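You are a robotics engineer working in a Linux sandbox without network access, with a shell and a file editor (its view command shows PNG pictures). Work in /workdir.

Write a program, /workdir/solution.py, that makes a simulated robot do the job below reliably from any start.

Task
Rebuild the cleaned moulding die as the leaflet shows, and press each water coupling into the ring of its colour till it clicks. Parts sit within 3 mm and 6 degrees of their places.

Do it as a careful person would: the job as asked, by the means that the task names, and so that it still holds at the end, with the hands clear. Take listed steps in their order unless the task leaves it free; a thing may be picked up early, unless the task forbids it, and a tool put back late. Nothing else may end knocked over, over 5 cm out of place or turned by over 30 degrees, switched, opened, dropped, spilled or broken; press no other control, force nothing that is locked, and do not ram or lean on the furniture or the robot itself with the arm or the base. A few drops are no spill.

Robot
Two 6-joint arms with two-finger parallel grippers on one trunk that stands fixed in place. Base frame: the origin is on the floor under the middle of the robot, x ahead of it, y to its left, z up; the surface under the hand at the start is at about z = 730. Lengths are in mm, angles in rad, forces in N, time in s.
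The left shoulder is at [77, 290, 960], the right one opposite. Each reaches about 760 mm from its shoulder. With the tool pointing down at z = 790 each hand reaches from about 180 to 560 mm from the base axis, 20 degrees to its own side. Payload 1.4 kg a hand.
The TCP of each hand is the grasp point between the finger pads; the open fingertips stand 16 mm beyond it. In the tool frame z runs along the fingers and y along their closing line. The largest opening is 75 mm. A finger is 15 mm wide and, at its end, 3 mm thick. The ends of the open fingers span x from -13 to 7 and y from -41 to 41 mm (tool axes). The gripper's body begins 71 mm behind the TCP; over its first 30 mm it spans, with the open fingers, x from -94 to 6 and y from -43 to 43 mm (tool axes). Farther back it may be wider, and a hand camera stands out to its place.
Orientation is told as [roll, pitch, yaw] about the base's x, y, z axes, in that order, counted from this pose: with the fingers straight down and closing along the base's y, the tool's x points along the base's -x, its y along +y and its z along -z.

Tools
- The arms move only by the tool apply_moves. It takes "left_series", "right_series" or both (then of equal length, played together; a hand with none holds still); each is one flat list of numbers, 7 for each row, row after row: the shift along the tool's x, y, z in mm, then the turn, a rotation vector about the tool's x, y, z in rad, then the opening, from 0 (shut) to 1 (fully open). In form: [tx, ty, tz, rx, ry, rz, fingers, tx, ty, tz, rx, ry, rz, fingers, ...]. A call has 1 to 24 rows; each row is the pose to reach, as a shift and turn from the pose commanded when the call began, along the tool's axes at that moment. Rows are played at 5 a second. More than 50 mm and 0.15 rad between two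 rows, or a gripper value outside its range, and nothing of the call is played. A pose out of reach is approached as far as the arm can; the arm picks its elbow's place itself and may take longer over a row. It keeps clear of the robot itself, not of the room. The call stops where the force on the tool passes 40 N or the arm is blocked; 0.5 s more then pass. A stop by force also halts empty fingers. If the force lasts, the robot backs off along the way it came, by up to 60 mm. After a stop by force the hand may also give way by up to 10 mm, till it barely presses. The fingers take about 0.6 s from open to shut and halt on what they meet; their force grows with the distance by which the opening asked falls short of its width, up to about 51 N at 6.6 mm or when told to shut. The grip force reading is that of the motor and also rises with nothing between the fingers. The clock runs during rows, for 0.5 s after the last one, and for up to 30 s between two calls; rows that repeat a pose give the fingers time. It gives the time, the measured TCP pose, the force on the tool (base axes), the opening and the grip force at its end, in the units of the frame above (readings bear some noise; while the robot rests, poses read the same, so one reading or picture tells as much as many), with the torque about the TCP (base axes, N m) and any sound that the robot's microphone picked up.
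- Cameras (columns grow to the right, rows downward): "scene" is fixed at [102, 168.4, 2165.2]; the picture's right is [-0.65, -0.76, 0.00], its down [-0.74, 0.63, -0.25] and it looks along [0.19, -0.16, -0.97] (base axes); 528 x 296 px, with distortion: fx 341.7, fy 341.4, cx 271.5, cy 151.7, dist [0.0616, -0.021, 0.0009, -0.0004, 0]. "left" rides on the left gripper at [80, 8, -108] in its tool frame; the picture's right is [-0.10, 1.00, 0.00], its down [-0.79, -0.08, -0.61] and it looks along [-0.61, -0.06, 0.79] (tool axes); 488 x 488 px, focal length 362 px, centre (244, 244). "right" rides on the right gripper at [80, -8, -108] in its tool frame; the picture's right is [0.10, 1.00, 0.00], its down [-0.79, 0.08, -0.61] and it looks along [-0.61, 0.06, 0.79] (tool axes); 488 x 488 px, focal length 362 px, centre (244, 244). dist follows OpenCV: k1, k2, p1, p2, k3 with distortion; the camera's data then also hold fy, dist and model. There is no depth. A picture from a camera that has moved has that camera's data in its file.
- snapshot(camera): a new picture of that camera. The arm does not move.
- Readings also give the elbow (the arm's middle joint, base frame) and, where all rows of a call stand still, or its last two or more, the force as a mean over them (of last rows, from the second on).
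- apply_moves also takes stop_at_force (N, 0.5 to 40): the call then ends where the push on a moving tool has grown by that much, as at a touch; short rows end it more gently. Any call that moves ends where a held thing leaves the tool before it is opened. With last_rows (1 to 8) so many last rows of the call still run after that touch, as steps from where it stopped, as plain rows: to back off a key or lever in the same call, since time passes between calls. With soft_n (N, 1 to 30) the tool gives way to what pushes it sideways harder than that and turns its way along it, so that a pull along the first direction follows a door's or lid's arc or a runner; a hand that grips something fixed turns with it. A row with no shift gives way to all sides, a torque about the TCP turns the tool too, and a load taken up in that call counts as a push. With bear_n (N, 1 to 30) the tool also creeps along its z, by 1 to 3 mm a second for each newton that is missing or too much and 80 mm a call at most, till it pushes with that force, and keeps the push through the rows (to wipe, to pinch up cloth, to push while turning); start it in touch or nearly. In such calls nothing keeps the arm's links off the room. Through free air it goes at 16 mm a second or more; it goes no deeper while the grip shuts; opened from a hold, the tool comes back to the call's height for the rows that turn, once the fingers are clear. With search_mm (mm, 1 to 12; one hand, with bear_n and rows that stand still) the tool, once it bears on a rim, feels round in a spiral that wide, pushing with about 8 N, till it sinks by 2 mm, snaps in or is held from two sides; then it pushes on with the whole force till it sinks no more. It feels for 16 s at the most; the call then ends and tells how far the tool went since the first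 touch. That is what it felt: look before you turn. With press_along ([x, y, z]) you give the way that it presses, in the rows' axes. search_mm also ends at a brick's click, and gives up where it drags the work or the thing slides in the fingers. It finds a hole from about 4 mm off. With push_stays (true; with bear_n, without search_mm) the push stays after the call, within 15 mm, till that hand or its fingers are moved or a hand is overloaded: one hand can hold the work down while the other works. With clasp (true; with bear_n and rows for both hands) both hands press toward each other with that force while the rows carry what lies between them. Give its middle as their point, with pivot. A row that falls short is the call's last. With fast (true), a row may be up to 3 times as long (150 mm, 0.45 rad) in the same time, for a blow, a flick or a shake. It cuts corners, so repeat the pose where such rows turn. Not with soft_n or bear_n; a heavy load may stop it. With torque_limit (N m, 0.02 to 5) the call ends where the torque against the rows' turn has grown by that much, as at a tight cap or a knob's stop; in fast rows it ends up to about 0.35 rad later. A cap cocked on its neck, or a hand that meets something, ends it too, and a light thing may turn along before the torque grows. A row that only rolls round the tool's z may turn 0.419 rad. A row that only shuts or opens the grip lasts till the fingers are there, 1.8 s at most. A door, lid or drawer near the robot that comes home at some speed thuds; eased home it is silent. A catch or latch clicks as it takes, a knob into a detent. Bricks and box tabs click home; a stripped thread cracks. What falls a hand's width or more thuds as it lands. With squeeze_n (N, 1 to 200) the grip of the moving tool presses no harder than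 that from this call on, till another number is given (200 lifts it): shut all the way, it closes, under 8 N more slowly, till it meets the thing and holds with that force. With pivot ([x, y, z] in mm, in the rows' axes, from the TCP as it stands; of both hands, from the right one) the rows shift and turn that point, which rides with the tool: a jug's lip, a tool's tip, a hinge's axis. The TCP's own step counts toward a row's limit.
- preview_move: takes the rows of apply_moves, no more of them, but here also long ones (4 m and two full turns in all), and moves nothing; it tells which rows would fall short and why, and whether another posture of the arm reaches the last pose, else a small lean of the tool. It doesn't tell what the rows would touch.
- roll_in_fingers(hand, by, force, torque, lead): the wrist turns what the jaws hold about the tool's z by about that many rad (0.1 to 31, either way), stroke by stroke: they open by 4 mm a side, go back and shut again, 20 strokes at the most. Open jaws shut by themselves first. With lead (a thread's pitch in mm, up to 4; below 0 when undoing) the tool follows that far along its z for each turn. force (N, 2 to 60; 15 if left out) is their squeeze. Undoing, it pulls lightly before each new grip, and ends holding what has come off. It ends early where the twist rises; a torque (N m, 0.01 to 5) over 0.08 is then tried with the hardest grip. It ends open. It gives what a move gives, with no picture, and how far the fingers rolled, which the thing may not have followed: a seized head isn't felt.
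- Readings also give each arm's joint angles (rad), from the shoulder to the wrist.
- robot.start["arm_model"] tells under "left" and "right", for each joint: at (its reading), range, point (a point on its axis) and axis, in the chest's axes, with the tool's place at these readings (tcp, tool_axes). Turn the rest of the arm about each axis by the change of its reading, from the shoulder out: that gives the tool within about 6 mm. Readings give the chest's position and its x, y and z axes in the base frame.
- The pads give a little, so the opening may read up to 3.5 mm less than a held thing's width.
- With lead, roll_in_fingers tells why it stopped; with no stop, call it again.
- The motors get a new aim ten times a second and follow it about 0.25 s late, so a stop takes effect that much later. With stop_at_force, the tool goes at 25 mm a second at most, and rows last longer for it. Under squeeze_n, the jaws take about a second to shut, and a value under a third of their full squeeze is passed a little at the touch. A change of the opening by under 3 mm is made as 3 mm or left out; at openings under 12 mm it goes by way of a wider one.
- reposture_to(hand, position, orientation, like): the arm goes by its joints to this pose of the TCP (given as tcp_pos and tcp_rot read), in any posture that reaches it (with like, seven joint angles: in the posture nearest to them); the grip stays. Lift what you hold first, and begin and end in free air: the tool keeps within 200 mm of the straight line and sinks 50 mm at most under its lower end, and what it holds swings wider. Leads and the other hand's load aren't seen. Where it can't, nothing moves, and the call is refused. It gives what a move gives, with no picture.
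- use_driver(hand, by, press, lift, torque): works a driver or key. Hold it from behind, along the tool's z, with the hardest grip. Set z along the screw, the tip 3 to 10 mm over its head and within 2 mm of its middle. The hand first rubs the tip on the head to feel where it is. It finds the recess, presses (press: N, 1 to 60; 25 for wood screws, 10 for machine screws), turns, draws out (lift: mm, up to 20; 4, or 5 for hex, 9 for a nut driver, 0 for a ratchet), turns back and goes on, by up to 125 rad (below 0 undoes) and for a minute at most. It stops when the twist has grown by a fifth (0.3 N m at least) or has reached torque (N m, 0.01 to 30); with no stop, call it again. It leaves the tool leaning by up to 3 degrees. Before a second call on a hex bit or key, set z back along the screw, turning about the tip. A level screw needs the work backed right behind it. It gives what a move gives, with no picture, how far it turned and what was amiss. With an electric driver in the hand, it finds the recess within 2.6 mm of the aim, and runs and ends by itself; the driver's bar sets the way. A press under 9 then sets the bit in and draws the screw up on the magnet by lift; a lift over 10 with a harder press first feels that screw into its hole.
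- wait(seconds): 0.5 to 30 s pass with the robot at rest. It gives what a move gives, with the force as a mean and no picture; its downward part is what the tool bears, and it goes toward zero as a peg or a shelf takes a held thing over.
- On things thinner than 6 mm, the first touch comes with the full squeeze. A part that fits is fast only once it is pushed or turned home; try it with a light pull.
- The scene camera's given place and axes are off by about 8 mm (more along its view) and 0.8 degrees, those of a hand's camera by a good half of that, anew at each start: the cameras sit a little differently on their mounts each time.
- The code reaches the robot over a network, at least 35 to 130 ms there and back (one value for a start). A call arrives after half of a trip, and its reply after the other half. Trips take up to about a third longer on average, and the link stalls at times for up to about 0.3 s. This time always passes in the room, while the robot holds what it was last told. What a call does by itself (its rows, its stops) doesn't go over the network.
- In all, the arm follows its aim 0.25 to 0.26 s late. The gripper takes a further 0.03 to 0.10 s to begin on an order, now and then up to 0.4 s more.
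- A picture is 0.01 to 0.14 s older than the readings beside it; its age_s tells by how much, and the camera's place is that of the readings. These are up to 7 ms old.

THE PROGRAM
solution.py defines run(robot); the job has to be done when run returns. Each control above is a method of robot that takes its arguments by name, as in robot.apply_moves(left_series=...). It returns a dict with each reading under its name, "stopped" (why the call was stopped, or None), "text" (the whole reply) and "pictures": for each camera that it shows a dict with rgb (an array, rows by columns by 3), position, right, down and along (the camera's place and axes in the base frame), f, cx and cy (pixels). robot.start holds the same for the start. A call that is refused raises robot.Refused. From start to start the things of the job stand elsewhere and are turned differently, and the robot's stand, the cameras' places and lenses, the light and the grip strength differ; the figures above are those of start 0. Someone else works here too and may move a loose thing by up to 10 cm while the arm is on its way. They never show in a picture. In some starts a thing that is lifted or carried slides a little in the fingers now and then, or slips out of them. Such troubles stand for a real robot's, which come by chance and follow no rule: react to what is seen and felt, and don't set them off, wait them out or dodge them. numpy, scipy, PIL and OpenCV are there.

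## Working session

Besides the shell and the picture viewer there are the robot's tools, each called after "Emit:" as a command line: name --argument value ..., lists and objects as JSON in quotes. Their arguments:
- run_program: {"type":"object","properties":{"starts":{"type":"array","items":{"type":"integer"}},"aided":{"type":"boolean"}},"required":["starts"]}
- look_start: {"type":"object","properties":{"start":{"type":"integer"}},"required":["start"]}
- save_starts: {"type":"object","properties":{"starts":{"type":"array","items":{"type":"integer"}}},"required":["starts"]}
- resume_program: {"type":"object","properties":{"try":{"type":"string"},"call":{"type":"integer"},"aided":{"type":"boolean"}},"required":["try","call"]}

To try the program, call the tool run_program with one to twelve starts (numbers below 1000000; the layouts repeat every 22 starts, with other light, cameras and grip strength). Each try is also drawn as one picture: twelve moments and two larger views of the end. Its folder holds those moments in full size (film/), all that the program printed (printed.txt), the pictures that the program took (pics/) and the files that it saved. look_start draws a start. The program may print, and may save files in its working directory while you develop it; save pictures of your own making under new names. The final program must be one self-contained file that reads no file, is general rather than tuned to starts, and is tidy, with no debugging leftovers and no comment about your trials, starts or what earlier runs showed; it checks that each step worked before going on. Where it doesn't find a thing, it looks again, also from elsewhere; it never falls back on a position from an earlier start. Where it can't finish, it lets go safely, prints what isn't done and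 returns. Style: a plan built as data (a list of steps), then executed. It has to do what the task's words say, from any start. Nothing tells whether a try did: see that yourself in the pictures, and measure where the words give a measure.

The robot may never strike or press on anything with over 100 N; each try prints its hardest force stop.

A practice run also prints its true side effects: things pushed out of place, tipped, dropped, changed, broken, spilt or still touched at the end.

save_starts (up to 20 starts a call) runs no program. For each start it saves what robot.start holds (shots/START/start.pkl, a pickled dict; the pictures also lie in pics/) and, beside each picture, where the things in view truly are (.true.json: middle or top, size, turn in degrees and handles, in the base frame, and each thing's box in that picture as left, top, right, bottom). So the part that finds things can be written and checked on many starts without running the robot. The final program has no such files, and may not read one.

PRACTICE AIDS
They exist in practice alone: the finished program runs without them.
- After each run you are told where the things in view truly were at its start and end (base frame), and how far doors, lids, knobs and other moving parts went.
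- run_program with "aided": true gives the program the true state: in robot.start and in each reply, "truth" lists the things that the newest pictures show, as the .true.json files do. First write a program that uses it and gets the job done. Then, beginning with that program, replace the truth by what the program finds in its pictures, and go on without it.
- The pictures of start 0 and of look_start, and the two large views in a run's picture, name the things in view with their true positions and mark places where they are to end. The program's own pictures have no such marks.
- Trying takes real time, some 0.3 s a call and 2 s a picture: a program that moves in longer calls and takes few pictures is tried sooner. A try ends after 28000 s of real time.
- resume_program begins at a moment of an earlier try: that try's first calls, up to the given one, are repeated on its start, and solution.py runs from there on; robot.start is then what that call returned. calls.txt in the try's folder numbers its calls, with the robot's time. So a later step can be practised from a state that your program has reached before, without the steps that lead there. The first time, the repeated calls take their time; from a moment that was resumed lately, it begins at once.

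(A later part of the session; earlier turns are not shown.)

```bash
cd /workdir && cat src/a_geom.py src/c_solids.py src/f_view.py
```

```text
import functools
from dataclasses import dataclass

import cv2
import numpy as np
from scipy.optimize import least_squares
from scipy.spatial.transform import Rotation

# ----------------------------------------------------------------- geometry
# Frames are 4 x 4 matrices; most helpers also take stacks of them.

EX, EY, EZ = np.eye(3)
DOWN = np.diag([-1.0, 1.0, -1.0])


def norm(v):
    return np.linalg.norm(v, axis=-1)


def unit(v):
    v = np.asarray(v, float)
    return v / np.maximum(norm(v), 1e-12)[..., None]


def cross(a, b):
    a, b = np.asarray(a), np.asarray(b)
    return a[..., [1, 2, 0]] * b[..., [2, 0, 1]] - a[..., [2, 0, 1]] * b[..., [1, 2, 0]]


def wrap(angle, period=2 * np.pi):
    return (angle + period / 2) % period - period / 2


def turn(w):
    """Rotation matrix of a rotation vector."""
    w = np.asarray(w, float)
    if w.ndim == 1:
        return cv2.Rodrigues(w)[0]
    return Rotation.from_rotvec(w.reshape(-1, 3)).as_matrix().reshape(w.shape + (3,))


def about(axis, angle):
    return turn(np.asarray(angle, float)[..., None] * axis)


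def turn_of(R):
    """Rotation vector of a rotation matrix."""
    return Rotation.from_matrix(R).as_rotvec()


def frame(R=np.eye(3), p=(0, 0, 0)):
    R, p = np.asarray(R), np.asarray(p)
    T = np.zeros(np.broadcast_shapes(R.shape[:-2], p.shape[:-1]) + (4, 4))
    T[..., :3, :3], T[..., :3, 3], T[..., 3, 3] = R, p, 1
    return T


def inv(T):
    R = np.swapaxes(T[..., :3, :3], -1, -2)
    return frame(R, -(R @ T[..., :3, 3:])[..., 0])


def apply(T, points):
    """Points given in T's axes, in outer axes."""
    points = np.asarray(points, float)
    offset = T[..., :3, 3] if T.ndim == 2 or points.ndim == 1 else T[..., None, :3, 3]
    return points @ np.swapaxes(T[..., :3, :3], -1, -2) + offset


def nudged(T, x):
    """T shifted by x[:3] and turned by x[3:] about its own origin, both in outer axes."""
    return frame(turn(x[..., 3:6]) @ T[..., :3, :3], T[..., :3, 3] + x[..., :3])


def shifted(T, d):
    return frame(T[..., :3, :3], T[..., :3, 3] + d)


def difference(A, B):
    """The nudge that takes B to A."""
    spin = turn_of(A[..., :3, :3] @ np.swapaxes(B[..., :3, :3], -1, -2))
    return np.concatenate([A[..., :3, 3] - B[..., :3, 3], spin], -1)


def nearest_rotation(M):
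    u, _, v = np.linalg.svd(M)
    return u @ v


def swing(a, b):
    """The least rotation that takes direction a to direction b."""
    axis = cross(a, b)
    return about(unit(axis) if norm(axis) > 1e-9 else unit(cross(a, [0.3, 0.9, 0.1])), np.arctan2(norm(axis), a @ b))


def tool_axes(heading, lean=0.0, roll=0.0):
    """Fingers down, the camera looking along heading; lean swings the fingertips forward."""
    return about(EZ, heading) @ about(-EY, lean) @ about(EX, roll) @ DOWN


def combinations(*ranges):
    """Every combination of the values, as one flat array for each range."""
    return [a.ravel() for a in np.meshgrid(*ranges, indexing="ij")]


# ------------------------------------------------------------------- shapes
# A shape's origin is its middle and its z points up when it is fitted.
# An outline is a pair of arrays: points on edges, and the edges' directions there.

def rectangle(x, y, z, length, width, pitch=5.0):
    points, tangents = [], []
    for along, across, a, b in ((EX, EY, length, width), (EY, EX, width, length)):
        n = max(3, int(a / pitch))
        t = ((np.arange(n) + 0.5) / n - 0.5) * (a - 2)
        for sign in (-1, 1):
            points.append([x, y, z] + t[:, None] * along + sign * b / 2 * across)
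            tangents.append(np.tile(along, (n, 1)))
    return np.vstack(points), np.vstack(tangents)


def circle(x, y, z, r, n=16):
    a = np.arange(n) * 2 * np.pi / n
    return np.c_[x + r * np.cos(a), y + r * np.sin(a), z + 0 * a], np.c_[-np.sin(a), np.cos(a), 0 * a]


def line(a, b, pitch):
    a, b = np.asarray(a, float), np.asarray(b, float)
    n = max(1, round(norm(b - a) / pitch))
    return a + (np.arange(n)[:, None] + 0.5) / n * (b - a), np.tile(unit(b - a), (n, 1))


def joined(outlines):
    return tuple(np.concatenate(column) for column in zip(*outlines))


def steps(low, high, pitch):
    return np.linspace(low, high, max(2, int(np.ceil(abs(high - low) / pitch)) + 1))


class Box:
    """A block; holes are (x, y, radius) in its top, and its lower edges may be chamfered."""

    def __init__(self, size, colour, holes=(), chamfer=0.0):
        self.half, self.holes = np.array(size) / 2, holes
        self.height, self.reach = size[2], norm(self.half)
        x, y, z = self.half
        levels = [(0, z), (0, chamfer - z)] + [(chamfer, -z)] * (chamfer > 0)
        rims = np.array([[[a * (x - inset), b * (y - inset), level] for a, b in ((1, 1), (1, -1), (-1, -1), (-1, 1))]
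                         for inset, level in levels])
        pairs = [(rim[i - 1], rim[i]) for rim in rims for i in range(4)] + list(zip(rims[0], rims[1]))
        pitch = max(3.0, max(size) / 25)
        self.edges = joined([line(a, b, pitch) for a, b in pairs] + [circle(a, b, z, r, 12) for a, b, r in holes])
        self.corners = rims.reshape(-1, 3)
        sides = [EX, EY, -EX, -EY]
        self.normals = unit(sides + [EZ, -EZ] + [side - EZ for side in sides] * (chamfer > 0))
        self.offsets = (self.corners @ self.normals.T).max(0)
        points = np.column_stack(combinations(*[np.linspace(2.5 - h, h - 2.5, n) for h, n in zip(self.half, (4, 4, 3))]))
        self.core = points, [colour] * len(points)
        points = np.column_stack(combinations(*[(-h - 4, -0.6 * h, 0.6 * h, h + 4) for h in self.half]))
        points = points[(np.abs(points) > self.half).sum(1) == 1]
        self.halo = points, [colour] * len(points)

    def distance(self, points):
        beyond = np.abs(points) - self.half
        return norm(np.maximum(beyond, 0)) + np.minimum(beyond.max(-1), 0)

    def span(self, origins, rays, shrink=0.0):
        """Where rays enter and leave the block, in multiples of their length."""
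        closing = rays @ self.normals.T
        closing = np.where(np.abs(closing) < 1e-9, 1e-9, closing)
        meeting = (self.offsets - shrink - origins @ self.normals.T) / closing
        return np.where(closing < 0, meeting, -np.inf).max(-1), np.where(closing > 0, meeting, np.inf).min(-1)

    def hides(self, eye, points):
        enter, leave = self.span(points, eye - points, 0.1)
        return (enter < leave) & (leave > 0) & (enter < 1)

    def outline(self, eye):
        points, tangents = self.edges
        seen = ~self.hides(eye, points)
        return points[seen], tangents[seen]

    def skin(self, pitch):
        faces = []
        for i in range(3):
            ranges = [(-h, h) if j == i else steps(-h, h, pitch) for j, h in enumerate(self.half)]
            faces.append(np.column_stack(combinations(*ranges)))
        return np.vstack(faces)


class Turned:
    """A round part; its profile lists (height, radius, colour from there on) from the bottom up."""

    def __init__(self, profile, bore=0.0):
        self.height = profile[-1][0]
        self.z = np.array([p[0] for p in profile]) - self.height / 2 + 1e-6 * np.arange(len(profile))
        self.r = np.array([p[1] for p in profile], float)
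        self.colours = [p[2] for p in profile[:-1]]
        self.reach = np.hypot(self.z, self.r).max()
        self.half = np.array([self.r.max(), self.r.max(), self.height / 2])
        rims = [circle(0, 0, z, r, int(8 + 1.6 * r)) for z, r in zip(self.z, self.r)]
        self.edges = joined(rims + [circle(0, 0, z, bore, 10) for z in self.z[[0, -1]] if bore])
        flanks = [line([r0, 0, z0], [r1, 0, z1], 2.0)
                  for z0, z1, r0, r1 in zip(self.z, self.z[1:], self.r, self.r[1:]) if z1 - z0 > 1.5]
        self.flanks = joined(flanks)
        self.corners = joined([circle(0, 0, z, r, 32) for z, r in zip(self.z, self.r)])[0]
        levels = np.linspace(2 - self.half[2], self.half[2] - 2, 12)
        points = joined([circle(0, 0, z, 0.8 * self.radius(z) - 1.8, 4) for z in levels])[0]
        self.core = self.painted(points)
        ends = [circle(0, 0, z + 5 * np.sign(z), 2, 3) for z in self.z[[0, -1]]]
        self.halo = self.painted(joined([circle(0, 0, z, self.radius(z) + 3.5, 5) for z in levels] + ends)[0])

    def painted(self, points):
        return points, [self.colours[i - 1] for i in np.searchsorted(self.z[:-1], points[:, 2]).clip(1)]

    def radius(self, z):
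        return np.interp(z, self.z, self.r)

    def distance(self, points):
        ends = np.abs(points[..., 2]) - self.height / 2
        return np.maximum(norm(points[..., :2]) - self.radius(points[..., 2]), ends)

    def hides(self, eye, points):
        rays = unit(eye - points)
        middle = -(points * rays).sum(-1)
        room = self.reach ** 2 + middle ** 2 - (points ** 2).sum(-1)
        near = (room > 0) & (middle > -np.sqrt(np.abs(room)))
        root = np.sqrt(room[near])
        first, last = np.maximum(middle[near] - root, 0), middle[near] + root
        along = first[:, None] + (last - first)[:, None] * np.linspace(0.1, 1, 20) ** 1.5
        hidden = np.zeros(len(points), bool)
        hidden[near] = (self.distance(points[near, None] + along[..., None] * rays[near, None]) < -0.15).any(1)
        return hidden

    def outline(self, eye):
        (r, _, z), (dr, _, dz) = self.flanks[0].T, self.flanks[1].T
        cosine = (r + dr / dz * (eye[2] - z)) / max(norm(eye[:2]), 1e-6)
        pieces, grazed = [self.edges], np.abs(cosine) < 0.98
        for sign in (-1, 1):
            angle = np.arctan2(eye[1], eye[0]) + sign * np.arccos(np.clip(cosine, -1, 1))
            c, s = np.cos(angle), np.sin(angle)
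            pieces.append((np.c_[r * c, r * s, z][grazed], np.c_[dr * c, dr * s, dz][grazed]))
        points, tangents = joined(pieces)
        seen = ~self.hides(eye, points)
        return points[seen], tangents[seen]

    def skin(self, pitch):
        path = np.c_[np.r_[0, self.r, 0], self.z[[0, *range(len(self.z)), -1]]]
        rings = np.vstack([a + steps(0, 1, pitch / norm(b - a))[:, None] * (b - a) for a, b in zip(path, path[1:])])
        return np.vstack([circle(0, 0, z, r, int(2 * np.pi * r / pitch) + 3)[0] for r, z in rings])


class Thing:
    """A shape at a place in the world."""

    def __init__(self, shape, pose, name=""):
        self.shape, self.pose, self.name = shape, pose, name

    @property
    def middle(self):
        return self.pose[:3, 3]

    def distance(self, points):
        return self.shape.distance(apply(inv(self.pose), points))

    def hides(self, eye, points):
        back = inv(self.pose)
        return self.shape.hides(apply(back, eye), apply(back, points))

    def outline(self, eye):
        points, tangents = self.shape.outline(apply(inv(self.pose), eye))
        return apply(self.pose, points), tangents @ self.pose[:3, :3].T


class Heights:
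    """How high things stand, seen from above in cells of a millimetre."""

    CORNER, SIZE = np.array([-340, -720]), np.array([780, 1440])

    def __init__(self, cells):
        self.cells = cells

    @classmethod
    def table(cls):
        return cls(np.full(cls.SIZE, TABLE, np.float32))

    @classmethod
    def index(cls, points):
        cell = np.clip(np.rint(points[..., :2] - cls.CORNER).astype(int), 0, cls.SIZE - 1)
        return cell[..., 0], cell[..., 1]

    def at(self, points):
        return self.cells[self.index(points)]

    def plus(self, things):
        cells = self.cells.copy()
        for thing in things:
            if isinstance(thing.shape, Turned):
                points = apply(thing.pose, thing.shape.skin(0.7))
                np.maximum.at(cells, self.index(points), points[:, 2])
                continue
            corners = np.rint(apply(thing.pose, thing.shape.corners))
            x, y = combinations(*[np.arange(c.min(), c.max() + 1) for c in corners.T[:2]])
            points = np.c_[x, y, 0 * x]
            enter, leave = thing.shape.span(apply(inv(thing.pose), points), thing.pose[2, :3], -0.01)
            np.maximum.at(cells, self.index(points[enter < leave]), leave[enter < leave])
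        return Heights(cells)

    def grown(self, radius):
        size = 2 * radius + 1
        kernel = cv2.getStructuringElement(cv2.MORPH_ELLIPSE if radius < 8 else cv2.MORPH_RECT, (size, size))
        return Heights(cv2.dilate(self.cells, kernel))

    def headroom(self, points):
        """How far the lowest of each set of points is above what stands under it."""
        return (points[..., 2] - self.at(points)).min(-1)


# ----------------------------------------------------------------- pictures

def picture_frame(picture):
    axes = np.c_[picture["right"], picture["down"], picture["along"]]
    return frame(nearest_rotation(axes), picture["position"])


def sample(image, pixels):
    pixels = np.asarray(pixels, np.float32)
    flat = pixels.reshape(-1, 2)
    count = len(flat)
    grid = np.concatenate([flat, np.zeros((-count % 512 or 512, 2), np.float32)]).reshape(-1, 512, 2)
    values = cv2.remap(image, grid, None, cv2.INTER_LINEAR)
    return values.reshape((-1,) + image.shape[2:])[:count].reshape(pixels.shape[:-1] + image.shape[2:])


class Lens:
    """A hand camera's optics, and which of its pixels the hand leaves free."""

    def __init__(self, picture):
        self.f, self.centre = picture["f"], np.array([picture["cx"], picture["cy"]], float)
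        self.size, self.gain = np.shape(picture["rgb"])[:2], np.ones(3)

    def project(self, local):
        return self.centre + self.f * local[..., :2] / np.maximum(local[..., 2:], 1.0)

    def free(self, mount, gap, front_only=False):
        mask = np.zeros(self.size, np.uint8)
        mask[3:-3, 3:-3] = 1
        for patch in hand_cover(gap, front_only):
            pixels = np.clip(self.project(apply(inv(mount), patch)), -3000, 3000)
            cv2.fillConvexPoly(mask, cv2.convexHull(np.rint(pixels).astype(np.int32)), 0)
        return cv2.erode(mask, np.ones((3, 3) if front_only else (7, 7), np.uint8)).astype(np.float32)


class View:
    """A hand camera's picture with the camera's frame in the world."""

    def __init__(self, rgb, lens, camera, free):
        self.rgb, self.lens, self.camera, self.free = rgb, lens, camera, free
        self.smooth = cv2.GaussianBlur(np.asarray(rgb, np.float32), (0, 0), 0.8)
        self.tones = 40 * np.log(self.smooth + 25)

    @property
    def eye(self):
        return self.camera[:3, 3]

    def project(self, points, camera=None):
        camera = self.camera if camera is None else camera
        return self.lens.project((points - camera[:3, 3]) @ camera[:3, :3])

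    def rays(self, pixels):
        flat = (np.asarray(pixels, float) - self.lens.centre) / self.lens.f
        return unit(np.concatenate([flat, np.ones_like(flat[..., :1])], -1)) @ self.camera[:3, :3].T

    def ground(self, pixels, z):
        rays = self.rays(pixels)
        return self.eye + rays * ((z - self.eye[2]) / np.minimum(rays[..., 2], -1e-3))[..., None]

    def sees(self, points, blockers=()):
        seen = sample(self.free, self.project(points)) > 0.99
        for thing in blockers:
            seen[seen] = ~thing.hides(self.eye, points[seen])
        return seen

    def normals(self, points, tangents):
        pixels = self.project(points)
        along = unit(self.project(points + 0.1 * tangents) - pixels)
        return pixels, np.c_[along[:, 1], -along[:, 0]]

    def edges(self, pixels, normals, reach, least=1.0):
        """For each pixel, the offset along its normal to the likeliest edge, and its strength."""
        offsets = np.arange(-reach - 1, reach + 1.01, 0.5)
        across = pixels[:, None] + normals[:, None] * offsets[:, None]
        side = (normals[:, ::-1] * [-1, 1])[:, None]
        profile = sample(self.tones, [across + k * side for k in (-1.2, 0, 1.2)]).mean(0)
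        slope = norm(profile[:, 2:] - profile[:, :-2])
        before, here, after = slope[:, :-2], slope[:, 1:-1], slope[:, 2:]
        peaks = (here >= before) & (here > after) & (here > least)
        merit = peaks * np.sqrt(np.minimum(here, 12)) * np.exp(-0.5 * (offsets[2:-2] / (0.8 * reach)) ** 2)
        pick = np.arange(len(pixels)), merit.argmax(1)
        a, b, c = before[pick], here[pick], after[pick]
        found = offsets[2:-2][pick[1]] + 0.25 * (a - c) / np.minimum(a - 2 * b + c, -1e-6)
        return np.where(peaks[pick], found, 0.0), b * peaks[pick]

    def slopes(self, points, normals, pivot):
        """How far pixels move along their normals when the points are nudged about a pivot."""
        R = self.camera[:3, :3]
        local = (points - self.eye) @ R
        depth = local[:, 2:]
        pull = np.c_[normals, -(normals * local[:, :2]).sum(1, keepdims=True) / depth] * self.lens.f / depth
        pull = pull @ R.T
        return np.c_[pull, cross(points - pivot, pull)]


def robust_step(J, offsets, scale, stiffness, drift, noise=0.5):
    """The nudge that explains the offsets, outliers aside, against a prior; and its information."""
    x = np.zeros(J.shape[1])
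    for _ in range(6):
        weights = 1 / (1 + ((offsets - J @ x) / scale) ** 2) ** 2 / noise ** 2
        information = (J.T * weights) @ J + stiffness
        x = np.linalg.solve(information, (J.T * weights) @ offsets - stiffness @ drift)
    return x, information


def align_camera(view, outline, reaches, spread=(15.0, 0.08), blockers=()):
    """Moves the view's camera till the outline lies on edges: (points matched, share, covariance)."""
    points, tangents = outline
    first = view.camera
    stiffness = np.diag(np.repeat(spread, 3) ** -2.0)
    for reach in reaches:
        seen = view.sees(points, blockers)
        if seen.sum() < 20:
            return 0, 0.0, None
        pixels, normals = view.normals(points[seen], tangents[seen])
        offsets, strength = view.edges(pixels, normals, reach, 1.5)
        J = -view.slopes(points[seen], normals, view.eye)
        found = strength > 0
        x, information = robust_step(J[found], offsets[found], reach / 2.5, stiffness, difference(view.camera, first))
        view.camera = nudged(view.camera, x)
    matched = found & (np.abs(offsets - J @ x) < 0.6)
    return int(matched.sum()), float(matched.mean()), np.linalg.inv(information)


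def colour_spots(view):
    hue, saturation, value = np.moveaxis(cv2.cvtColor(view.smooth / 255, cv2.COLOR_RGB2HSV), -1, 0)
    masks = {"blue": (hue > 205) & (hue < 255) & (saturation > 0.3),
             "red": ((hue < 16) | (hue > 340)) & (saturation > 0.42),
             "yellow": (hue > 44) & (hue < 80) & (saturation > 0.38)}
    spots = []
    for colour, mask in masks.items():
        count, _, stats, middles = cv2.connectedComponentsWithStats((mask & (value > 0.22)).astype(np.uint8))
        spots += [(colour, middles[i]) for i in range(1, count) if 30 < stats[i, 4] < 9000]
    return spots


def find_die(view):
    """Corrects a camera frame whose height and tilt are roughly right; gives the covariance, or None."""
    marks = RINGS + [("yellow", *LABEL)]
    wanted = np.array([complex(x, y) for _, x, y in marks])
    spots = colour_spots(view)
    places = np.array([complex(*view.ground(pixel, 0.0)[:2]) for _, pixel in spots])
    alike = [[i for i, spot in enumerate(spots) if spot[0] == mark[0]] for mark in marks]
    guesses = {}
    for a, b in ((0, 1), (1, 2), (2, 3), (0, 2), (1, 3)):
        for i, j in ((i, j) for i in alike[a] for j in alike[b] if i != j):
            ratio = (places[j] - places[i]) / (wanted[b] - wanted[a])
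            if not 0.6 < abs(ratio) < 1.6:
                continue
            pairs = []
            for k, options in enumerate(alike):
                misses = np.abs(places[options] - places[i] - ratio * (wanted[k] - wanted[a]))
                if options and misses.min() < (45 if k == 4 else 11):
                    pairs.append((k, options[misses.argmin()]))
            if len(pairs) >= 3:
                guesses[tuple(pairs)] = np.angle(ratio), places[i] - ratio * wanted[a]
    first, best = view.camera, (0, None, view.camera)
    for pairs, (angle, origin) in sorted(guesses.items(), key=lambda g: -len(g[0]))[:6]:
        rough = inv(frame(turn(EZ * angle), [origin.real, origin.imag, 0])) @ first
        points = np.array([[*marks[k][1:], 0.0] for k, _ in pairs])
        pixels = np.array([spots[i][1] for _, i in pairs])
        x = least_squares(lambda x: np.r_[(view.project(points, nudged(rough, x)) - pixels).ravel() / 2,
                                          x / [80, 80, 15, 0.1, 0.1, 0.3]],
                          np.zeros(6), loss="soft_l1", x_scale=[1, 1, 1, 0.004, 0.004, 0.004]).x
        view.camera = nudged(rough, x)
        count, share, covariance = align_camera(view, die_outline(), (14, 10, 7, 5, 3, 2, 2))
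        if share > 0.5 and count > max(best[0], 150):
            best = count, covariance, view.camera
    view.camera = best[2]
    return best[1]
```

```bash
cd /workdir && cat src/g_fit.py src/g_votes.py src/g_wsearch.py
```

```text
# ------------------------------------------------------------- finding parts

def best_views(views, thing, blockers, count):
    """The views that show most of a thing, and most sharply."""
    points = apply(thing.pose, thing.shape.core[0][::5])
    worth = np.array([view.sees(points).mean() / norm(view.eye - thing.middle) for view in views])
    order = [i for i in np.argsort(-worth)[:2 * count] if worth[i] > 0]
    for i in order:
        worth[i] = views[i].sees(points, in_the_way(views[i], thing, blockers)).mean() / norm(views[i].eye - thing.middle)
    return [views[i] for i in sorted(order, key=lambda i: -worth[i])[:count] if worth[i] > 0]


def in_the_way(view, thing, blockers):
    """The blockers that come near the line of sight to a thing."""
    line_of_sight = thing.middle + steps(0, 1, 0.03)[:, None] ** 2 * (view.eye - thing.middle)
    return [b for b in blockers if b is not thing and b.distance(line_of_sight).min() < thing.shape.reach + 8]


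def fit_thing(thing, views, blockers, reaches, spread):
    """Moves a thing till its outline lies on edges in the views: (points matched, share, covariance)."""
    first, stiffness = thing.pose, np.diag(np.asarray(spread, float) ** -2)
    hiding = [in_the_way(view, thing, blockers) for view in views]
    for reach in reaches:
        rows = []
        for view, others in zip(views, hiding):
            points, tangents = thing.outline(view.eye)
            seen = view.sees(points, others)
            if seen.sum() > 5:
                pixels, normals = view.normals(points[seen], tangents[seen])
                rows.append((view.slopes(points[seen], normals, thing.middle), *view.edges(pixels, normals, reach, 1.5)))
        if not rows:
            return 0, 0.0, None
        J, offsets, strength = joined(rows)
        found = strength > 0
        x, information = robust_step(J[found], offsets[found], reach / 2.5, stiffness, difference(thing.pose, first), 1.0)
        thing.pose = nudged(thing.pose, x)
    matched = found & (np.abs(offsets - J @ x) < 0.7)
    return int(matched.sum()), float(matched.mean()), np.linalg.inv(information)


def scan(thing, views, blockers, turns, shifts):
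    """Of a thing's pose turned and shifted in these ways, the one whose outline lies best on edges."""
    scores = np.zeros((len(turns), len(shifts)))
    poses = frame(turns @ thing.pose[:3, :3], thing.middle)
    for view in views:
        others, weight = in_the_way(view, thing, blockers), 200 / norm(view.eye - thing.middle)
        moves = view.project(thing.middle + shifts) - view.project(thing.middle)
        for pose, score in zip(poses, scores):
            points, tangents = (column[::2] for column in Thing(thing.shape, pose).outline(view.eye))
            seen = view.sees(points, others)
            if seen.sum() > 5:
                pixels, normals = view.normals(points[seen], tangents[seen])
                sides = [sample(view.tones, moves[:, None] + pixels + k * normals) for k in (-1.7, 1.7)]
                score += weight * (np.sqrt(np.minimum(norm(sides[0] - sides[1]), 20)) - 1.5).sum(1)
    i, j = np.unravel_index(scores.argmax(), scores.shape)
    return shifted(poses[i], shifts[j])


# ------------------------------------------------------- colours seen in space

UNSEEN, FLOOR, OTHER = 0, 1, 2
COLOURS = {"grey": 3, "black": 4, "brass": 5, "copper": 6, "red": 7, "blue": 8}
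MAT_COLOUR = np.array([68, 90, 95.5])
TINTS = [(FLOOR, -0.25, 0.06), (FLOOR, 0.15, -0.27), (FLOOR, 0.19, -0.36), (FLOOR, -0.34, -0.2), (3, -0.04, -0.02),
         (5, 0.17, -0.7), (5, -0.05, -0.65), (6, 0.45, -0.42), (7, 0.9, -0.15), (8, -0.35, 0.45)]


def balance(views):
    """Sets the colour gain of the views' camera from the mat."""
    x, y = combinations(steps(-180, 120, 10), steps(-410, 410, 10))
    points = np.c_[x, y, 0 * x + MAT]
    seen = [sample(view.smooth, view.project(points[view.sees(points, [DIE] + RACKS)])) for view in views]
    views[0].lens.gain = MAT_COLOUR / np.median(np.vstack(seen), 0)


def silhouette(view, things):
    mask = np.zeros(view.lens.size, np.uint8)
    for thing in things:
        local = apply(inv(view.camera) @ thing.pose, thing.shape.edges[0])
        local = local[local[:, 2] > 20]
        if len(local) > 2:
            cv2.fillConvexPoly(mask, cv2.convexHull(np.rint(view.lens.project(local)).astype(np.int32)), 1)
    return cv2.dilate(mask, np.ones((5, 5), np.uint8)) > 0


def labels(view, plain=(), printed=()):
    """Each pixel's colour; grey counts for nothing on the plain things, nor any colour on the printed ones."""
    rgb = view.smooth * view.lens.gain.astype(np.float32)
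    tone = np.log(rgb + 8)
    red, blue = tone[..., 0] - tone[..., 1], tone[..., 2] - tone[..., 1]
    nearest = np.argmin([(red - a) ** 2 + (blue - b) ** 2 for _, a, b in TINTS], 0)
    label = np.array([tint[0] for tint in TINTS], np.uint8)[nearest]
    label[(rgb.max(-1) < 46) & (label <= COLOURS["grey"])] = COLOURS["black"]
    label[silhouette(view, plain) & (label == COLOURS["grey"]) | silhouette(view, printed) & (label != FLOOR)] = OTHER
    return label * (view.free > 0.5)


class Votes:
    """For each cell of space and each colour: how well the views agree that the colour is there."""

    def __init__(self, views, low, high, pitch, plain=(), printed=()):
        self.low, self.pitch = np.array(low, float), pitch
        self.size = np.ceil((np.array(high) - low) / pitch).astype(int) + 1
        packed = np.zeros(self.size[[2, 0, 1]], np.uint64)
        bits = np.uint64(1) << np.arange(9, dtype=np.uint64) * np.uint64(7)
        bits[UNSEEN] = 0
        for view in views:
            label, (cx, cy) = labels(view, plain, printed), view.lens.centre
            P = np.array([[view.lens.f, 0, cx], [0, view.lens.f, cy], [0, 0, 1]]) @ inv(view.camera)[:3]
            for k, layer in enumerate(packed):
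                H = np.c_[P[:, 1] * pitch, P[:, 0] * pitch, P @ [*self.low[:2], self.low[2] + k * pitch, 1]]
                seen = cv2.warpPerspective(label, H, layer.shape[::-1], flags=cv2.WARP_INVERSE_MAP | cv2.INTER_NEAREST)
                depth = H[2, 0] * np.arange(layer.shape[1]) + H[2, 1] * np.arange(layer.shape[0])[:, None] + H[2, 2]
                layer += bits[seen * ((depth > 40) & (depth < 520))]
        counts = [(packed >> np.uint64(7 * i)).astype(np.uint8) & 127 for i in range(9)]
        rest = 0.3 * sum(counts) + 1.2 * counts[FLOOR] + 1
        self.share = {name: (counts[i] / (0.7 * counts[i] + rest)).astype(np.float16) for name, i in COLOURS.items()}
        self.floor = (counts[FLOOR] / (sum(counts) + 0.5)).astype(np.float16)

    def cells(self, points):
        index = np.clip(np.rint((points - self.low) / self.pitch).astype(int), 0, self.size - 1)
        return index[..., 2], index[..., 0], index[..., 1]

    def agreement(self, shape, poses):
        """How well a shape at each pose is filled with its colours and has none of them round it."""
        scores = []
        for colour in set(shape.core[1]):
            inner, outer = (self.share[colour][self.cells(apply(poses, points[np.array(names) == colour]))]
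                            for points, names in (shape.core, shape.halo))
            scores.append(inner.mean(-1, dtype=np.float32) - outer.mean(-1, dtype=np.float32))
        return (np.min(scores, 0) + np.mean(scores, 0)) / 2


def find_face(votes, width, height, xs, ys, headings):
    """The frame at the foot of a wide thing's near face, x pointing into it, and how clearly it stands out."""
    inner = [[5, y, 0] for y in steps(8 - width / 2, width / 2 - 8, 30)]
    outer = [[-5, y, 0] for _, y, _ in inner]
    for x, side in zip(*combinations(steps(5, 45, 4), [-1, 1])):
        inner.append([x, side * (width / 2 - 5), height])
        outer.append([x, side * (width / 2 + 5), height])
    x, y, heading = combinations(xs, ys, headings)
    faces = frame(about(EZ, heading), np.c_[x, y, 0 * x + TABLE])
    contrast = (votes.floor[votes.cells(apply(faces, outer))] - votes.floor[votes.cells(apply(faces, inner))]).mean(1)
    return faces[contrast.argmax()], contrast.max()


def find_furniture(views):
    """The leaflet on its stand behind the mat and the case beside it, as far as they are there."""
    votes = Votes(views, [-300, -720, TABLE + 1], [420, 720, TABLE + 31], 3.0)
    wanted = [("leaflet", Box((297, 420, 4), "grey"), frame(turn(-LEAFLET_TILT * EY), [3, 0, 5]) @ frame(p=[148.5, 0, -2]),
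               0, steps(120, 340, 4), steps(-400, 400, 5), steps(-0.4, 0.4, 0.025)),
              ("case", Box((226, 306, 30), "grey"), frame(p=[113, 0, 15]),
               30, steps(-140, 70, 5), steps(-560, -425, 4), steps(-0.3, 0.3, 0.025) - np.pi / 2)]
    found = []
    for name, shape, offset, *ranges in wanted:
        face, contrast = find_face(votes, 2 * shape.half[1], *ranges)
        if contrast > 0.15:
            found.append(Thing(shape, face @ offset, name))
            fit_thing(found[-1], views, [DIE], (12, 9, 7, 5, 3, 2), [8, 8, 0.3, 0.001, 0.001, 0.02])
    return found


SURE = 0.66


def attitudes(shape):
    """Groups of ways in which a shape may rest on the bench, the likeliest first."""
    if isinstance(shape, Turned):
        headings = about(EZ, np.arange(20) * np.pi / 10)
        tilted = [np.concatenate([headings @ about(EY, tilt) for tilt in tilts])
                  for tilts in ([np.pi / 2], [0.3], [1.3, 1.9], [0.7, 1.0])]
        return [np.eye(3)[None], *tilted, DOWN[None]]
    headings = about(EZ, np.arange(16) * np.pi / 16)
    tilted = [R @ headings for R in turn(np.array([EX, EY, -EX, -EY]) * 0.33)]
    return [headings, *tilted, headings @ turn(EX * np.pi / 2), headings @ turn(EY * np.pi / 2)]


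def twins(part):
    """Other names and poses that fill much the same space, so that only edges tell them from this one."""
    if isinstance(part.shape, Turned):
        turns = [DOWN]
    elif part.shape.holes:
        turns = [turn(EZ * np.pi / 2)]
    else:
        turns = [*about(EY, np.arange(1, 4) * np.pi / 2)]
    kin = [name for name in SHAPES if name != part.name and "pillar" in name and "pillar" in part.name]
    return [(part.name, part.pose @ frame(R)) for R in turns] + [(name, part.pose) for name in kin]


def racked(shape):
    """Poses in those holes of the racks that take this shape."""
    if isinstance(shape, Box):
        return []
    stem = shape.z[shape.r.argmax()]
    return [frame(p=[*(rack.middle[:2] + (x, y)), max(MAT + rack.shape.height - stem, MAT + shape.height / 2)])
            for rack in RACKS for x, y, r in rack.shape.holes if r >= shape.r[1]]


def guesses(votes, shape, rotations, ground, count):
    """Resting poses, well apart, at which a shape agrees best with the colours seen."""
    colour = max(set(shape.core[1]) - {"brass"} or {"brass"})
    thick = cv2.blur(votes.share[colour].max(0).astype(np.float32), (2 * int(shape.half.min() / 4) + 1,) * 2)
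    spots = np.argwhere(thick > 0.25)
    spots = spots[np.argsort(-thick[tuple(spots.T)])[:5000]] * votes.pitch + votes.low[:2]
    spots = np.c_[spots, np.zeros(len(spots))]
    skin = shape.skin(max(4.0, shape.reach / 3))
    batches = []
    for R in rotations:
        points = skin @ R.T
        under = points[points[:, 2] < points[:, 2].min() + 25]
        resting = frame(R, spots - ground.headroom(spots[:, None] + under)[:, None] * EZ)
        scores = votes.agreement(shape, resting)
        best = np.argsort(-scores)[:300]
        batches.append((resting[best], scores[best]))
    poses, scores = joined(batches)
    chosen = []
    while len(chosen) < count and len(scores) and scores.max() > 0.06:
        chosen.append(poses[scores.argmax()])
        apart = norm(poses[:, :2, 3] - chosen[-1][:2, 3]) > 0.6 * shape.reach
        poses, scores = poses[apart], scores[apart]
    return chosen


def knob_evidence(part, views, others):
    """From -1 to 1: how much more grooved a coupling looks at its upper end than at its lower one."""
    grooves = [[1.5], [1.5]]
    for view in views:
        eye, hiding = apply(inv(part.pose), view.eye), in_the_way(view, part, others)
        for end, found in zip((1, -1), grooves):
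            z, angle = np.meshgrid(1 + end * steps(11.5, 16.5, 0.5), np.arctan2(eye[1], eye[0]) + steps(-0.9, 0.9, 0.2))
            points = apply(part.pose, np.stack([4.4 * np.cos(angle), 4.4 * np.sin(angle), z], -1).reshape(-1, 3))
            if -0.75 < end * unit(eye)[2] < 0.87 and view.sees(points, hiding).mean() > 0.9:
                tone = sample(view.tones, view.project(points)).reshape(z.shape + (3,)).mean((0, 2))
                found.append(np.abs(tone[:-4] - 2 * tone[2:-2] + tone[4:]).max())
    return float(np.clip(np.log(np.mean(grooves[0]) / np.mean(grooves[1])), -1, 1))


def overlaps(thing, others):
    def inside(a, b):
        return (b.distance(apply(a.pose, a.shape.core[0])) < -0.5).mean() > 0.1

    return any(inside(thing, other) or inside(other, thing) for other in others
               if norm(other.middle - thing.middle) < other.shape.reach + thing.shape.reach)


class Search:
    """A search for parts in a region: colours suggest where they are, and edges decide."""

    def __init__(self, views, known, low, high):
        plain = RACKS + [STICKER]
        self.views, self.known, self.solid = views, known, [thing for thing in known if thing not in plain]
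        self.votes = Votes(views, [*low, TABLE + 1], [*high, 42], 2.0, plain, self.solid)
        self.ground = Heights.table().plus([BOARD] + known)
        self.narrowed = Heights(cv2.erode(self.ground.cells, np.ones((5, 5), np.uint8)))
        self.rivals, self.sure = [], []

    def judge(self, name, pose):
        """The part fitted from this pose, with its merit."""
        part, others = Thing(SHAPES[name], pose, name), self.known + self.sure
        tilt = 0.003 if abs(pose[2, 2]) > 0.9999 else 0.1
        views = best_views(self.views, part, others, 7)
        count, share, _ = fit_thing(part, views, others, (6, 4, 3, 2), [4, 4, 3, tilt, tilt, 0.2])
        skin = apply(part.pose, part.shape.skin(3.0))
        afloat = max(self.ground.headroom(skin), -self.narrowed.headroom(skin))
        afloat = min([afloat] + [norm(seat[:3, 3] - part.middle) for seat in racked(part.shape)])
        part.merit = (share * count / (count + 25) + 0.5 * min(self.votes.agreement(part.shape, part.pose), 0.45)
                      + 0.03 * (part.pose[2, 2] - np.clip(afloat - 1.5, 0, 5)) - 0.02)
        if "coupling" in name:
            part.merit += 0.06 * (knob_evidence(part, views, others) - 0.6) - 0.1 * (part.pose[2, 2] < -0.8)
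        return part

    def weigh(self, name, pose):
        """The likeliest readings of what lies near this pose."""
        best, others = self.judge(name, pose), self.known + self.sure
        if best.merit < SURE:
            part, boxy = Thing(best.shape, pose), isinstance(best.shape, Box)
            axis = pose[:3, np.abs(pose[2, :3]).argmax()] if boxy else EZ
            angles = steps(-1.5, 1.5, 0.14) if boxy else np.unique(steps(-0.3, 0.3, 0.15) * (abs(pose[2, 2]) < 1))
            span = steps(-0.42 * part.shape.reach, 0.42 * part.shape.reach, 2.1)
            pose = scan(part, best_views(self.views, part, others, 5), others, about(axis, angles),
                        np.column_stack(combinations(span, span, [0])))
            best = max(best, self.judge(name, pose), key=lambda part: part.merit)
        return [best] + [self.judge(*twin) for twin in twins(best) if best.merit > 0.4]

    def choose(self, wanted):
        chosen = []
        for part in sorted(self.rivals, key=lambda part: -part.merit):
            if sum(c.name == part.name for c in chosen) < wanted.count(part.name) and not overlaps(part, chosen + self.solid):
                chosen.append(part)
        return chosen

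    def find(self, wanted):
        """The best reading for each name in a list, the surest first."""
        def complete(name):
            return sum(part.name == name for part in self.sure) == wanted.count(name)

        for rank in range(7):
            for name, shape in SHAPES.items():
                if complete(name) or rank >= len(attitudes(shape)):
                    continue
                poses = [pose for pose in racked(shape) if rank == 0 and self.votes.agreement(shape, pose) > 0.1]
                patience = len(poses) + (8 if rank == 0 else 3)
                for pose in poses + guesses(self.votes, shape, attitudes(shape)[rank], self.narrowed, 16):
                    if patience > 0 and not complete(name) and not overlaps(Thing(shape, pose), self.sure):
                        tried = self.weigh(name, pose)
                        self.rivals += tried
                        patience -= max(part.merit for part in tried) < SURE
                        self.sure = [part for part in self.choose(wanted) if part.merit > SURE]
        return self.choose(wanted)
```

```bash
cd /workdir && cat src/d_parts.py | head -30; ls runs; cat runs/012_start0/log.txt | grep -v PREVIEW | cut -c1-220; cat runs/012_start0/calls.txt | sed -n '1,12p'; cat exp1.py | head -70
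```

```text
def pin(length, colour):
    return Turned([(0, 2.3, colour), (1.8, 3.6, colour), (15, 3.6, colour), (15, 6, colour), (length - 4, 6, colour),
                   (length, 4.5, colour)])


def pillar(r):
    return Turned([(0, r - 1.5, "grey"), (1.6, r - 0.15, "grey"), (20, r - 0.15, "grey"), (20, r + 3.4, "grey"),
                   (24, r + 3.4, "grey"), (24, r + 1, "grey"), (66, r + 1, "grey"), (72, r - 1.5, "grey")])


def coupling(colour):
    return Turned([(0, 3, "brass"), (1.5, 4.2, "brass"), (12, 4.2, colour), (12, 8.4, colour), (28, 8.4, "brass"),
                   (28, 4.5, "brass"), (34, 4.5, "brass"), (34, 5.5, "brass"), (37, 5.5, "brass"), (38, 4.5, "brass")], 2.5)


def insert(colour):
    return Box((44, 44, 30), colour, [(-12, 0, 4.1), (12, 0, 4.1)], 1.8)


SPRUE = Turned([(0, 4.5, "brass"), (1.3, 5.6, "brass"), (18, 5.6, "brass"), (18, 14, "brass"), (30, 14, "brass"),
                (31, 13.3, "brass")], 2.6)

# In the order in which they are easiest to tell from everything else.
SHAPES = {"copper insert": insert("copper"), "brass insert": insert("brass"), "steel insert": insert("grey"),
          "lock block": Box((31.5, 17.5, 29.8), "black", (), 1.9), "sprue bush": SPRUE,
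          "blue water coupling": coupling("blue"), "red water coupling": coupling("red"),
          "guide pillar": pillar(7), "thick guide pillar": pillar(9),
          "tall core pin": pin(47, "black"), "short core pin": pin(33, "grey")}
002_start1
003_start0
004_start0
005_start0
006_start0
007_start0
007_start1
007_start2
007_start3
008_start1
009_start0
010_start1
010_start10
010_start2
010_start3
010_start4
010_start5
010_start6
010_start7
010_start8
010_start9
011_start11
011_start12
011_start13
011_start14
011_start15
011_start16
011_start17
011_start18
011_start19
012_start0
[69 72s]   NO ROUTE [-17.2 359.3 213.8]
[90 78s]   NO ROUTE [-74.5 168.6 170.4]
[153 175s] found 20 [] real 186
[153 175s] STEP 0 copper insert 0 60 real 186
[153 175s]  TAKE copper insert [-100.   209.8  -20.2] up1.00 left risk 0.77 lean -0.00 roll +0.00 w44+9 held [ 1.  0. 21.] -> [ 0. 60.  0.] 1
[158 197s]   align True 0 moved [-0. -0. -0.]
[158 197s]   align False 0 moved [-0. -0. -0.]
[158 197s]   fit see pic 158 share 0.78 d [-0.  -0.6 -0.5] [ 1.1  0.2 -0. ] at [-100.   209.2  -20.7]
[161 210s]   settled [-0.4 -0.5  0.2] calls 3
[162 212s]   slid to [-99.9 207.8   0.3] miss [-3.   1.6 -3.6] F [-0.1  0.5  0.2]
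[164 215s]   grip 0 gap 43.9 N 50.8 miss [-0.1 -0.1  1.1]
[166 217s]   slid to [-99.9 207.8  25.3] miss [ 4.4 -3.6  8.2] F [-0.2  0.1 -5. ]
[166 217s]  took True
[169 222s]   align True 194 moved [-0.2  0.5 -0.8]
[169 222s]   fit hand pic 169 share 0.79 d [-0.2  0.   0.2] [0.3 0.8 0.1] at [ 0.8  0.  20.1]
[172 236s]   settled [-0.1  1.3 -1.3] calls 3
[172 236s]   brought [ 0. 60.  0.] lean +0.01 early 0.0
[173 238s]   slid to [-0.1 59.5 27.1] miss [ -3.5   4.  -13. ] F [-0.4 -0.3 -4.8]
[178 253s]   enter False rings 5 tip above bottom [ 2.  -2.4 17.5] of 15
[179 254s]   slid to [-0.1 59.5 44.1] miss [0.2 0.9 3.8] F [ 1.7 -0.8 -6.6]
[182 257s]   align True 183 moved [-1.2 -0.7 -1.5]
[182 257s]   fit hand pic 182 share 0.77 d [-0.1 -0.   3.8] [ 0.1 -1.4  0. ] at [ 0.7  0.  24. ]
[185 271s]   settled [-0.4  0.6 -0.3] calls 3
[185 271s]   brought [ 0. 60.  0.] lean -0.01 early 0.0
[186 273s]   slid to [-0.2 59.1 31. ] miss [-3.3  2.9 -9.3] F [-0.2  0.5 -3.8]
[190 284s]   enter True rings 4 tip above bottom [0.1 1.2 2.6] of 15
[191 286s]   slid to [-0.2 59.1 22. ] miss [-0.6 -0.2 -2.7] F [ 0.5 -0.3 -3.8]
[193 288s]   grip 54.0 gap 53.9 N 0.0 miss [0.3 0.2 0.4]
[195 291s]   slid to [-0.4 59.1 54. ] miss [ 2.1 -1.8  7.3] F [-0.4  0.9 -0.3]
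[197 292s]   align True 194 moved [-0.8 -0.6 -0.3]
[197 292s]   fit seat pic 197 share 0.83 d [ 0.2 -0.5 -2.4] [ 1.3  0.3 -0. ] at [ 0.2 59.5 -2.4]
[197 292s] RESULT True
[197 292s] STEP 3 short core pin -12 -60 real 348
[197 292s]  TAKE short core pin [-199.   163.   -26.3] up1.00 right risk 0.70 lean -0.00 roll -0.00 w12+9 held [ 0.5  0.  12. ] -> [-12.  -60.   16.5] 1
[217 299s]   NO ROUTE [-199.4  163.1   10.7]
[217 299s] RESULT None
1 0.2 s preview_move
2 3.2 s apply_moves
3 3.3 s preview_move
4 6.0 s apply_moves
5 6.1 s snapshot
6 6.3 s preview_move
7 9.5 s apply_moves
8 9.6 s snapshot
9 9.8 s preview_move
10 13.4 s apply_moves
11 13.5 s snapshot
12 13.7 s preview_move
import pickle,time
np.set_printoptions(precision=1,suppress=True,linewidth=170)
class A:
    def __init__(s,robot,side):
        s.robot=robot;s.side=side;s.r=robot.start;s.chain=Chain(robot.start,side);s.cmd=s.read;s.qc=s.q
    @property
    def read(s): return frame(Rotation.from_euler('xyz',s.r[s.side+'_tcp_rot']).as_matrix()@DOWN,s.r[s.side+'_tcp_pos'])
    @property
    def q(s): return s.chain.inverse(s.read)
    def play(s,qs,g=1,**kw):
        qs=np.array(qs)
        while len(qs):
            part,qs=qs[:24],qs[24:];rel=inv(s.cmd)@s.chain.forward(part)
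            s.r=s.robot.apply_moves(**{s.side+'_series':np.c_[rel[:,:3,3],turn_of(rel[:,:3,:3]),[g]*len(rel)].ravel().tolist()},**kw)
            s.qc=part[-1];s.cmd=s.chain.forward(s.qc)
            if s.r['stopped'] or 'reach' in s.r['text']: print(s.r['text'][:200])
    def go(s,q,hold=2):
        n=int(np.abs(q-s.qc).max()/.05)+1;s.play(list(np.linspace(s.qc,q,n+1)[1:])+[q]*hold)
def run(robot):
    log=[]
    for side,sg in (('left',1),('right',-1)):
        a=A(robot,side);q0=a.chain.inverse(frame(tool_axes(-sg*.6,.1),[420,sg*30,900]));a.go(q0)
        for d in list(range(0,25,3))+list(range(21,-25,-3))+list(range(-21,1,3)):
            a.play([q0+d*1e-3]);log.append((side,'ramp',d,(a.q-q0)*1e3,a.r['time']))
        rng=np.random.default_rng(0)
        for k in range(8):
            q1=q0+rng.uniform(-.05,.05,6);a.go(q1);e0=(a.q-q1)*1e3
            amp=np.linspace(1,0,12)[:,None]*(-1.)**np.arange(12)[:,None]*.018*np.array([.6,1,-1,1,1,1]) if k<4 else np.linspace(1,0,24)[:,None]*(-1.)**np.arange(24)[:,None]*.03*np.array([.6,1,-1,1,1,1])
            a.play(q1+(np.repeat(amp,2,0) if k<4 else amp));log.append((side,'dither',e0,(a.q-q1)*1e3,difference(a.read,a.cmd)[:3]))
        for k in range(14):
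            a.play([a.chain.inverse(shifted(a.cmd,[0,0,-1.5]))]);log.append((side,'down',k,(a.q-a.qc)*1e3,difference(a.read,a.cmd)[:3]))
        a.go(a.chain.inverse(frame(tool_axes(0.3*sg),[300,400*sg,930])))
    with open('log.txt','w') as f:
        for l in log: print(*l,file=f)
```

```bash
cd /workdir && ls runs/009_start0 runs/008_start1 | head -20; f=$(grep -l ramp runs/*/log.txt | tail -1); echo $f; head -60 $f
```

```text
runs/008_start1:
calls.txt
film
film.png
log.txt
pics
printed.txt
solution.py

runs/009_start0:
calls.txt
film
film.png
pics
printed.txt
solution.py
survey.pkl
runs/008_start1/log.txt
left ramp 0 [ -2.3 -19.2  28.2 -10.   -1.6   3.7] 4.7
left ramp 3 [ -0.1 -12.1  21.   -4.9   0.3   4.9] 5.5
left ramp 6 [ -1.5 -12.4  22.1  -5.6   0.5   6.5] 6.3
left ramp 9 [ 1.9 -5.4 17.7  3.8  1.9  6.9] 7.1
left ramp 12 [ 7.1  3.8 11.2 15.6  9.3  8.2] 7.8
left ramp 15 [11.9  4.2 12.  14.6 12.8 15. ] 8.6
left ramp 18 [13.5  7.4 10.7 19.8 13.5 16.6] 9.3
left ramp 21 [18.9 10.3 14.6 22.5 20.2 21. ] 10.1
left ramp 24 [19.5 10.6 23.1 20.6 19.8 21.7] 10.8
left ramp 21 [18.  18.1 12.3 30.9 19.3 19.2] 11.7
left ramp 18 [16.8 21.2  2.1 30.9 19.7 19.9] 12.5
left ramp 15 [16.8 22.9 -1.5 27.5 14.7 13. ] 13.3
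left ramp 12 [15.9 20.9  0.8 23.2 14.8 12. ] 14.1
left ramp 9 [12.8 16.6 10.5  7.6 11.3 10.9] 14.8
left ramp 6 [12.6 17.4  2.2 11.  11.4  8.6] 15.6
left ramp 3 [ 6.2 15.1 -3.3  9.4  2.5  4.3] 16.3
left ramp 0 [  4.2  17.1 -11.9   9.1   4.6   2.2] 17.1
left ramp -3 [  1.8  19.7 -16.5  12.    3.5   1.9] 17.8
left ramp -6 [ -3.8  17.4 -17.4   3.9  -2.3  -1.8] 18.6
left ramp -9 [ -6.5  10.5 -18.5  -4.3  -7.1  -5.5] 19.3
left ramp -12 [ -7.8  10.7 -25.8  -2.1  -6.9  -4.9] 20.1
left ramp -15 [-12.4   7.8 -26.9  -3.4 -14.   -7.5] 20.9
left ramp -18 [-12.2   6.3 -32.3  -6.4 -13.6 -14.2] 21.6
left ramp -21 [-16.6  -3.1 -25.8 -14.6 -19.6 -16.6] 22.4
left ramp -24 [-17.1  -3.7 -29.7 -14.1 -18.7 -18.1] 23.1
left ramp -21 [-17.   -3.5 -30.  -16.9 -19.6 -18.1] 23.9
left ramp -18 [-16.1  -8.5 -19.1 -20.9 -18.4 -16.2] 24.6
left ramp -15 [-15.9 -14.7  -0.3 -27.4 -18.5 -16. ] 25.4
left ramp -12 [-12.  -15.    4.8 -25.1 -11.7 -16. ] 26.1
left ramp -9 [-11.8 -12.7  10.6 -18.3 -12.5 -10.8] 26.9
left ramp -6 [ -9.9 -10.9  -3.2  -3.2  -7.6 -10.9] 27.6
left ramp -3 [-7.7 -9.2 -4.7  0.8 -5.3 -7.7] 28.4
left ramp 0 [ -4.4 -10.8   2.9  -4.2  -3.2  -6.4] 29.1
left dither [-2.1  9.8 16.8 -8.5 -3.2 -2. ] [ 0.4  1.7  2.8 -1.4 -1.9 -1.9] [-0.6 -0.3 -1.5]
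left dither [  2.9   1.6 -25.8   2.1   1.    3.5] [-0.3  8.5 -4.1  3.4 -2.9  1.3] [-0.7 -0.2 -2.6]
left dither [-0.6  7.  10.8 -7.1 -2.4  2.7] [ 0.4 -2.8  9.  -7.5 -0.3 -0.3] [-0.3 -0.2 -1.1]
left dither [ 4.  -8.9  3.8  1.6  5.2 -3.6] [ -0.5  12.4 -10.8   8.7  -1.7   1. ] [-0.4 -0.  -2.9]
left dither [-10.2  12.7 -14.9   1.1   1.1  -4.5] [ 0.9  1.  -1.3  3.6  2.   6.6] [-0.8 -0.  -0. ]
left dither [ -2.1   4.7 -12.8   2.7   3.7   3.7] [-0.8  6.2 -4.2  4.4 -0.2 -1.9] [-0.2  0.5 -1.7]
left dither [  2.   -3.5 -18.4   8.9  -3.2  -0.4] [ 1.5 -1.8  4.  -3.1 -0.4  4.1] [-0.7 -0.8 -0.2]
left dither [ -5.1  28.5 -13.4   5.9   7.5  -2.9] [ 1.7  7.4 -2.8  2.1  1.5 -0.1] [-0.6 -0.4 -2.5]
left down 0 [ 1.7  5.8 -7.3  6.3  1.5 -0.5] [-0.5 -0.4 -0.7]
left down 1 [  0.8   7.5 -14.6  12.    1.4   0.2] [-0.1 -0.3  0.4]
left down 2 [ 1.3  8.2 -9.2  8.   1.3  0.3] [-0.6 -0.3 -1.2]
left down 3 [ 1.7  7.3 -2.3  3.1  1.1  0.3] [-1.  -0.2 -2.5]
left down 4 [  1.7   9.1 -11.   10.1   1.   -0.1] [-0.8 -0.3 -1.1]
left down 5 [ 0.9  8.2 -4.6  6.8  0.7 -1.2] [-1.1  0.3 -2.2]
left down 6 [ 1.8  8.1 -8.   7.3  0.8 -0.7] [-0.8 -0.4 -1.5]
left down 7 [  1.    9.8 -14.9  12.7   0.8   0.2] [-0.4 -0.3 -0.5]
left down 8 [ 2.1  8.5 -9.4  6.6  0.9  0.9] [-0.5 -0.9 -1.3]
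left down 9 [  1.7   8.5 -14.1   9.3   0.9   0.1] [-0.  -1.  -0.2]
left down 10 [  1.9   8.2 -10.8   8.5   0.6  -0.1] [-0.5 -0.7 -0.8]
left down 11 [  1.7  10.8 -20.3  17.5   0.4  -0.6] [-0.5 -0.6  0.5]
left down 12 [ 2.6  8.4 -8.   7.8  0.4 -0.2] [-1.2 -0.7 -1.5]
left down 13 [  1.6  10.  -15.3  13.5   0.2  -1.5] [-0.7 -0.5 -0.5]
right ramp 0 [-5.7 -8.5  7.6 -4.2 -2.8 -9.7] 104.7
right ramp 3 [-0.1 -1.5  0.5  4.1  1.9 -0.1] 105.4
right ramp 6 [3.2 1.3 4.7 3.2 6.7 1.2] 106.2
right ramp 9 [5.2 2.3 3.8 9.1 6.5 1.3] 106.9
right ramp 12 [ 9.   1.5 14.4  7.3  6.3  3.1] 107.7
```

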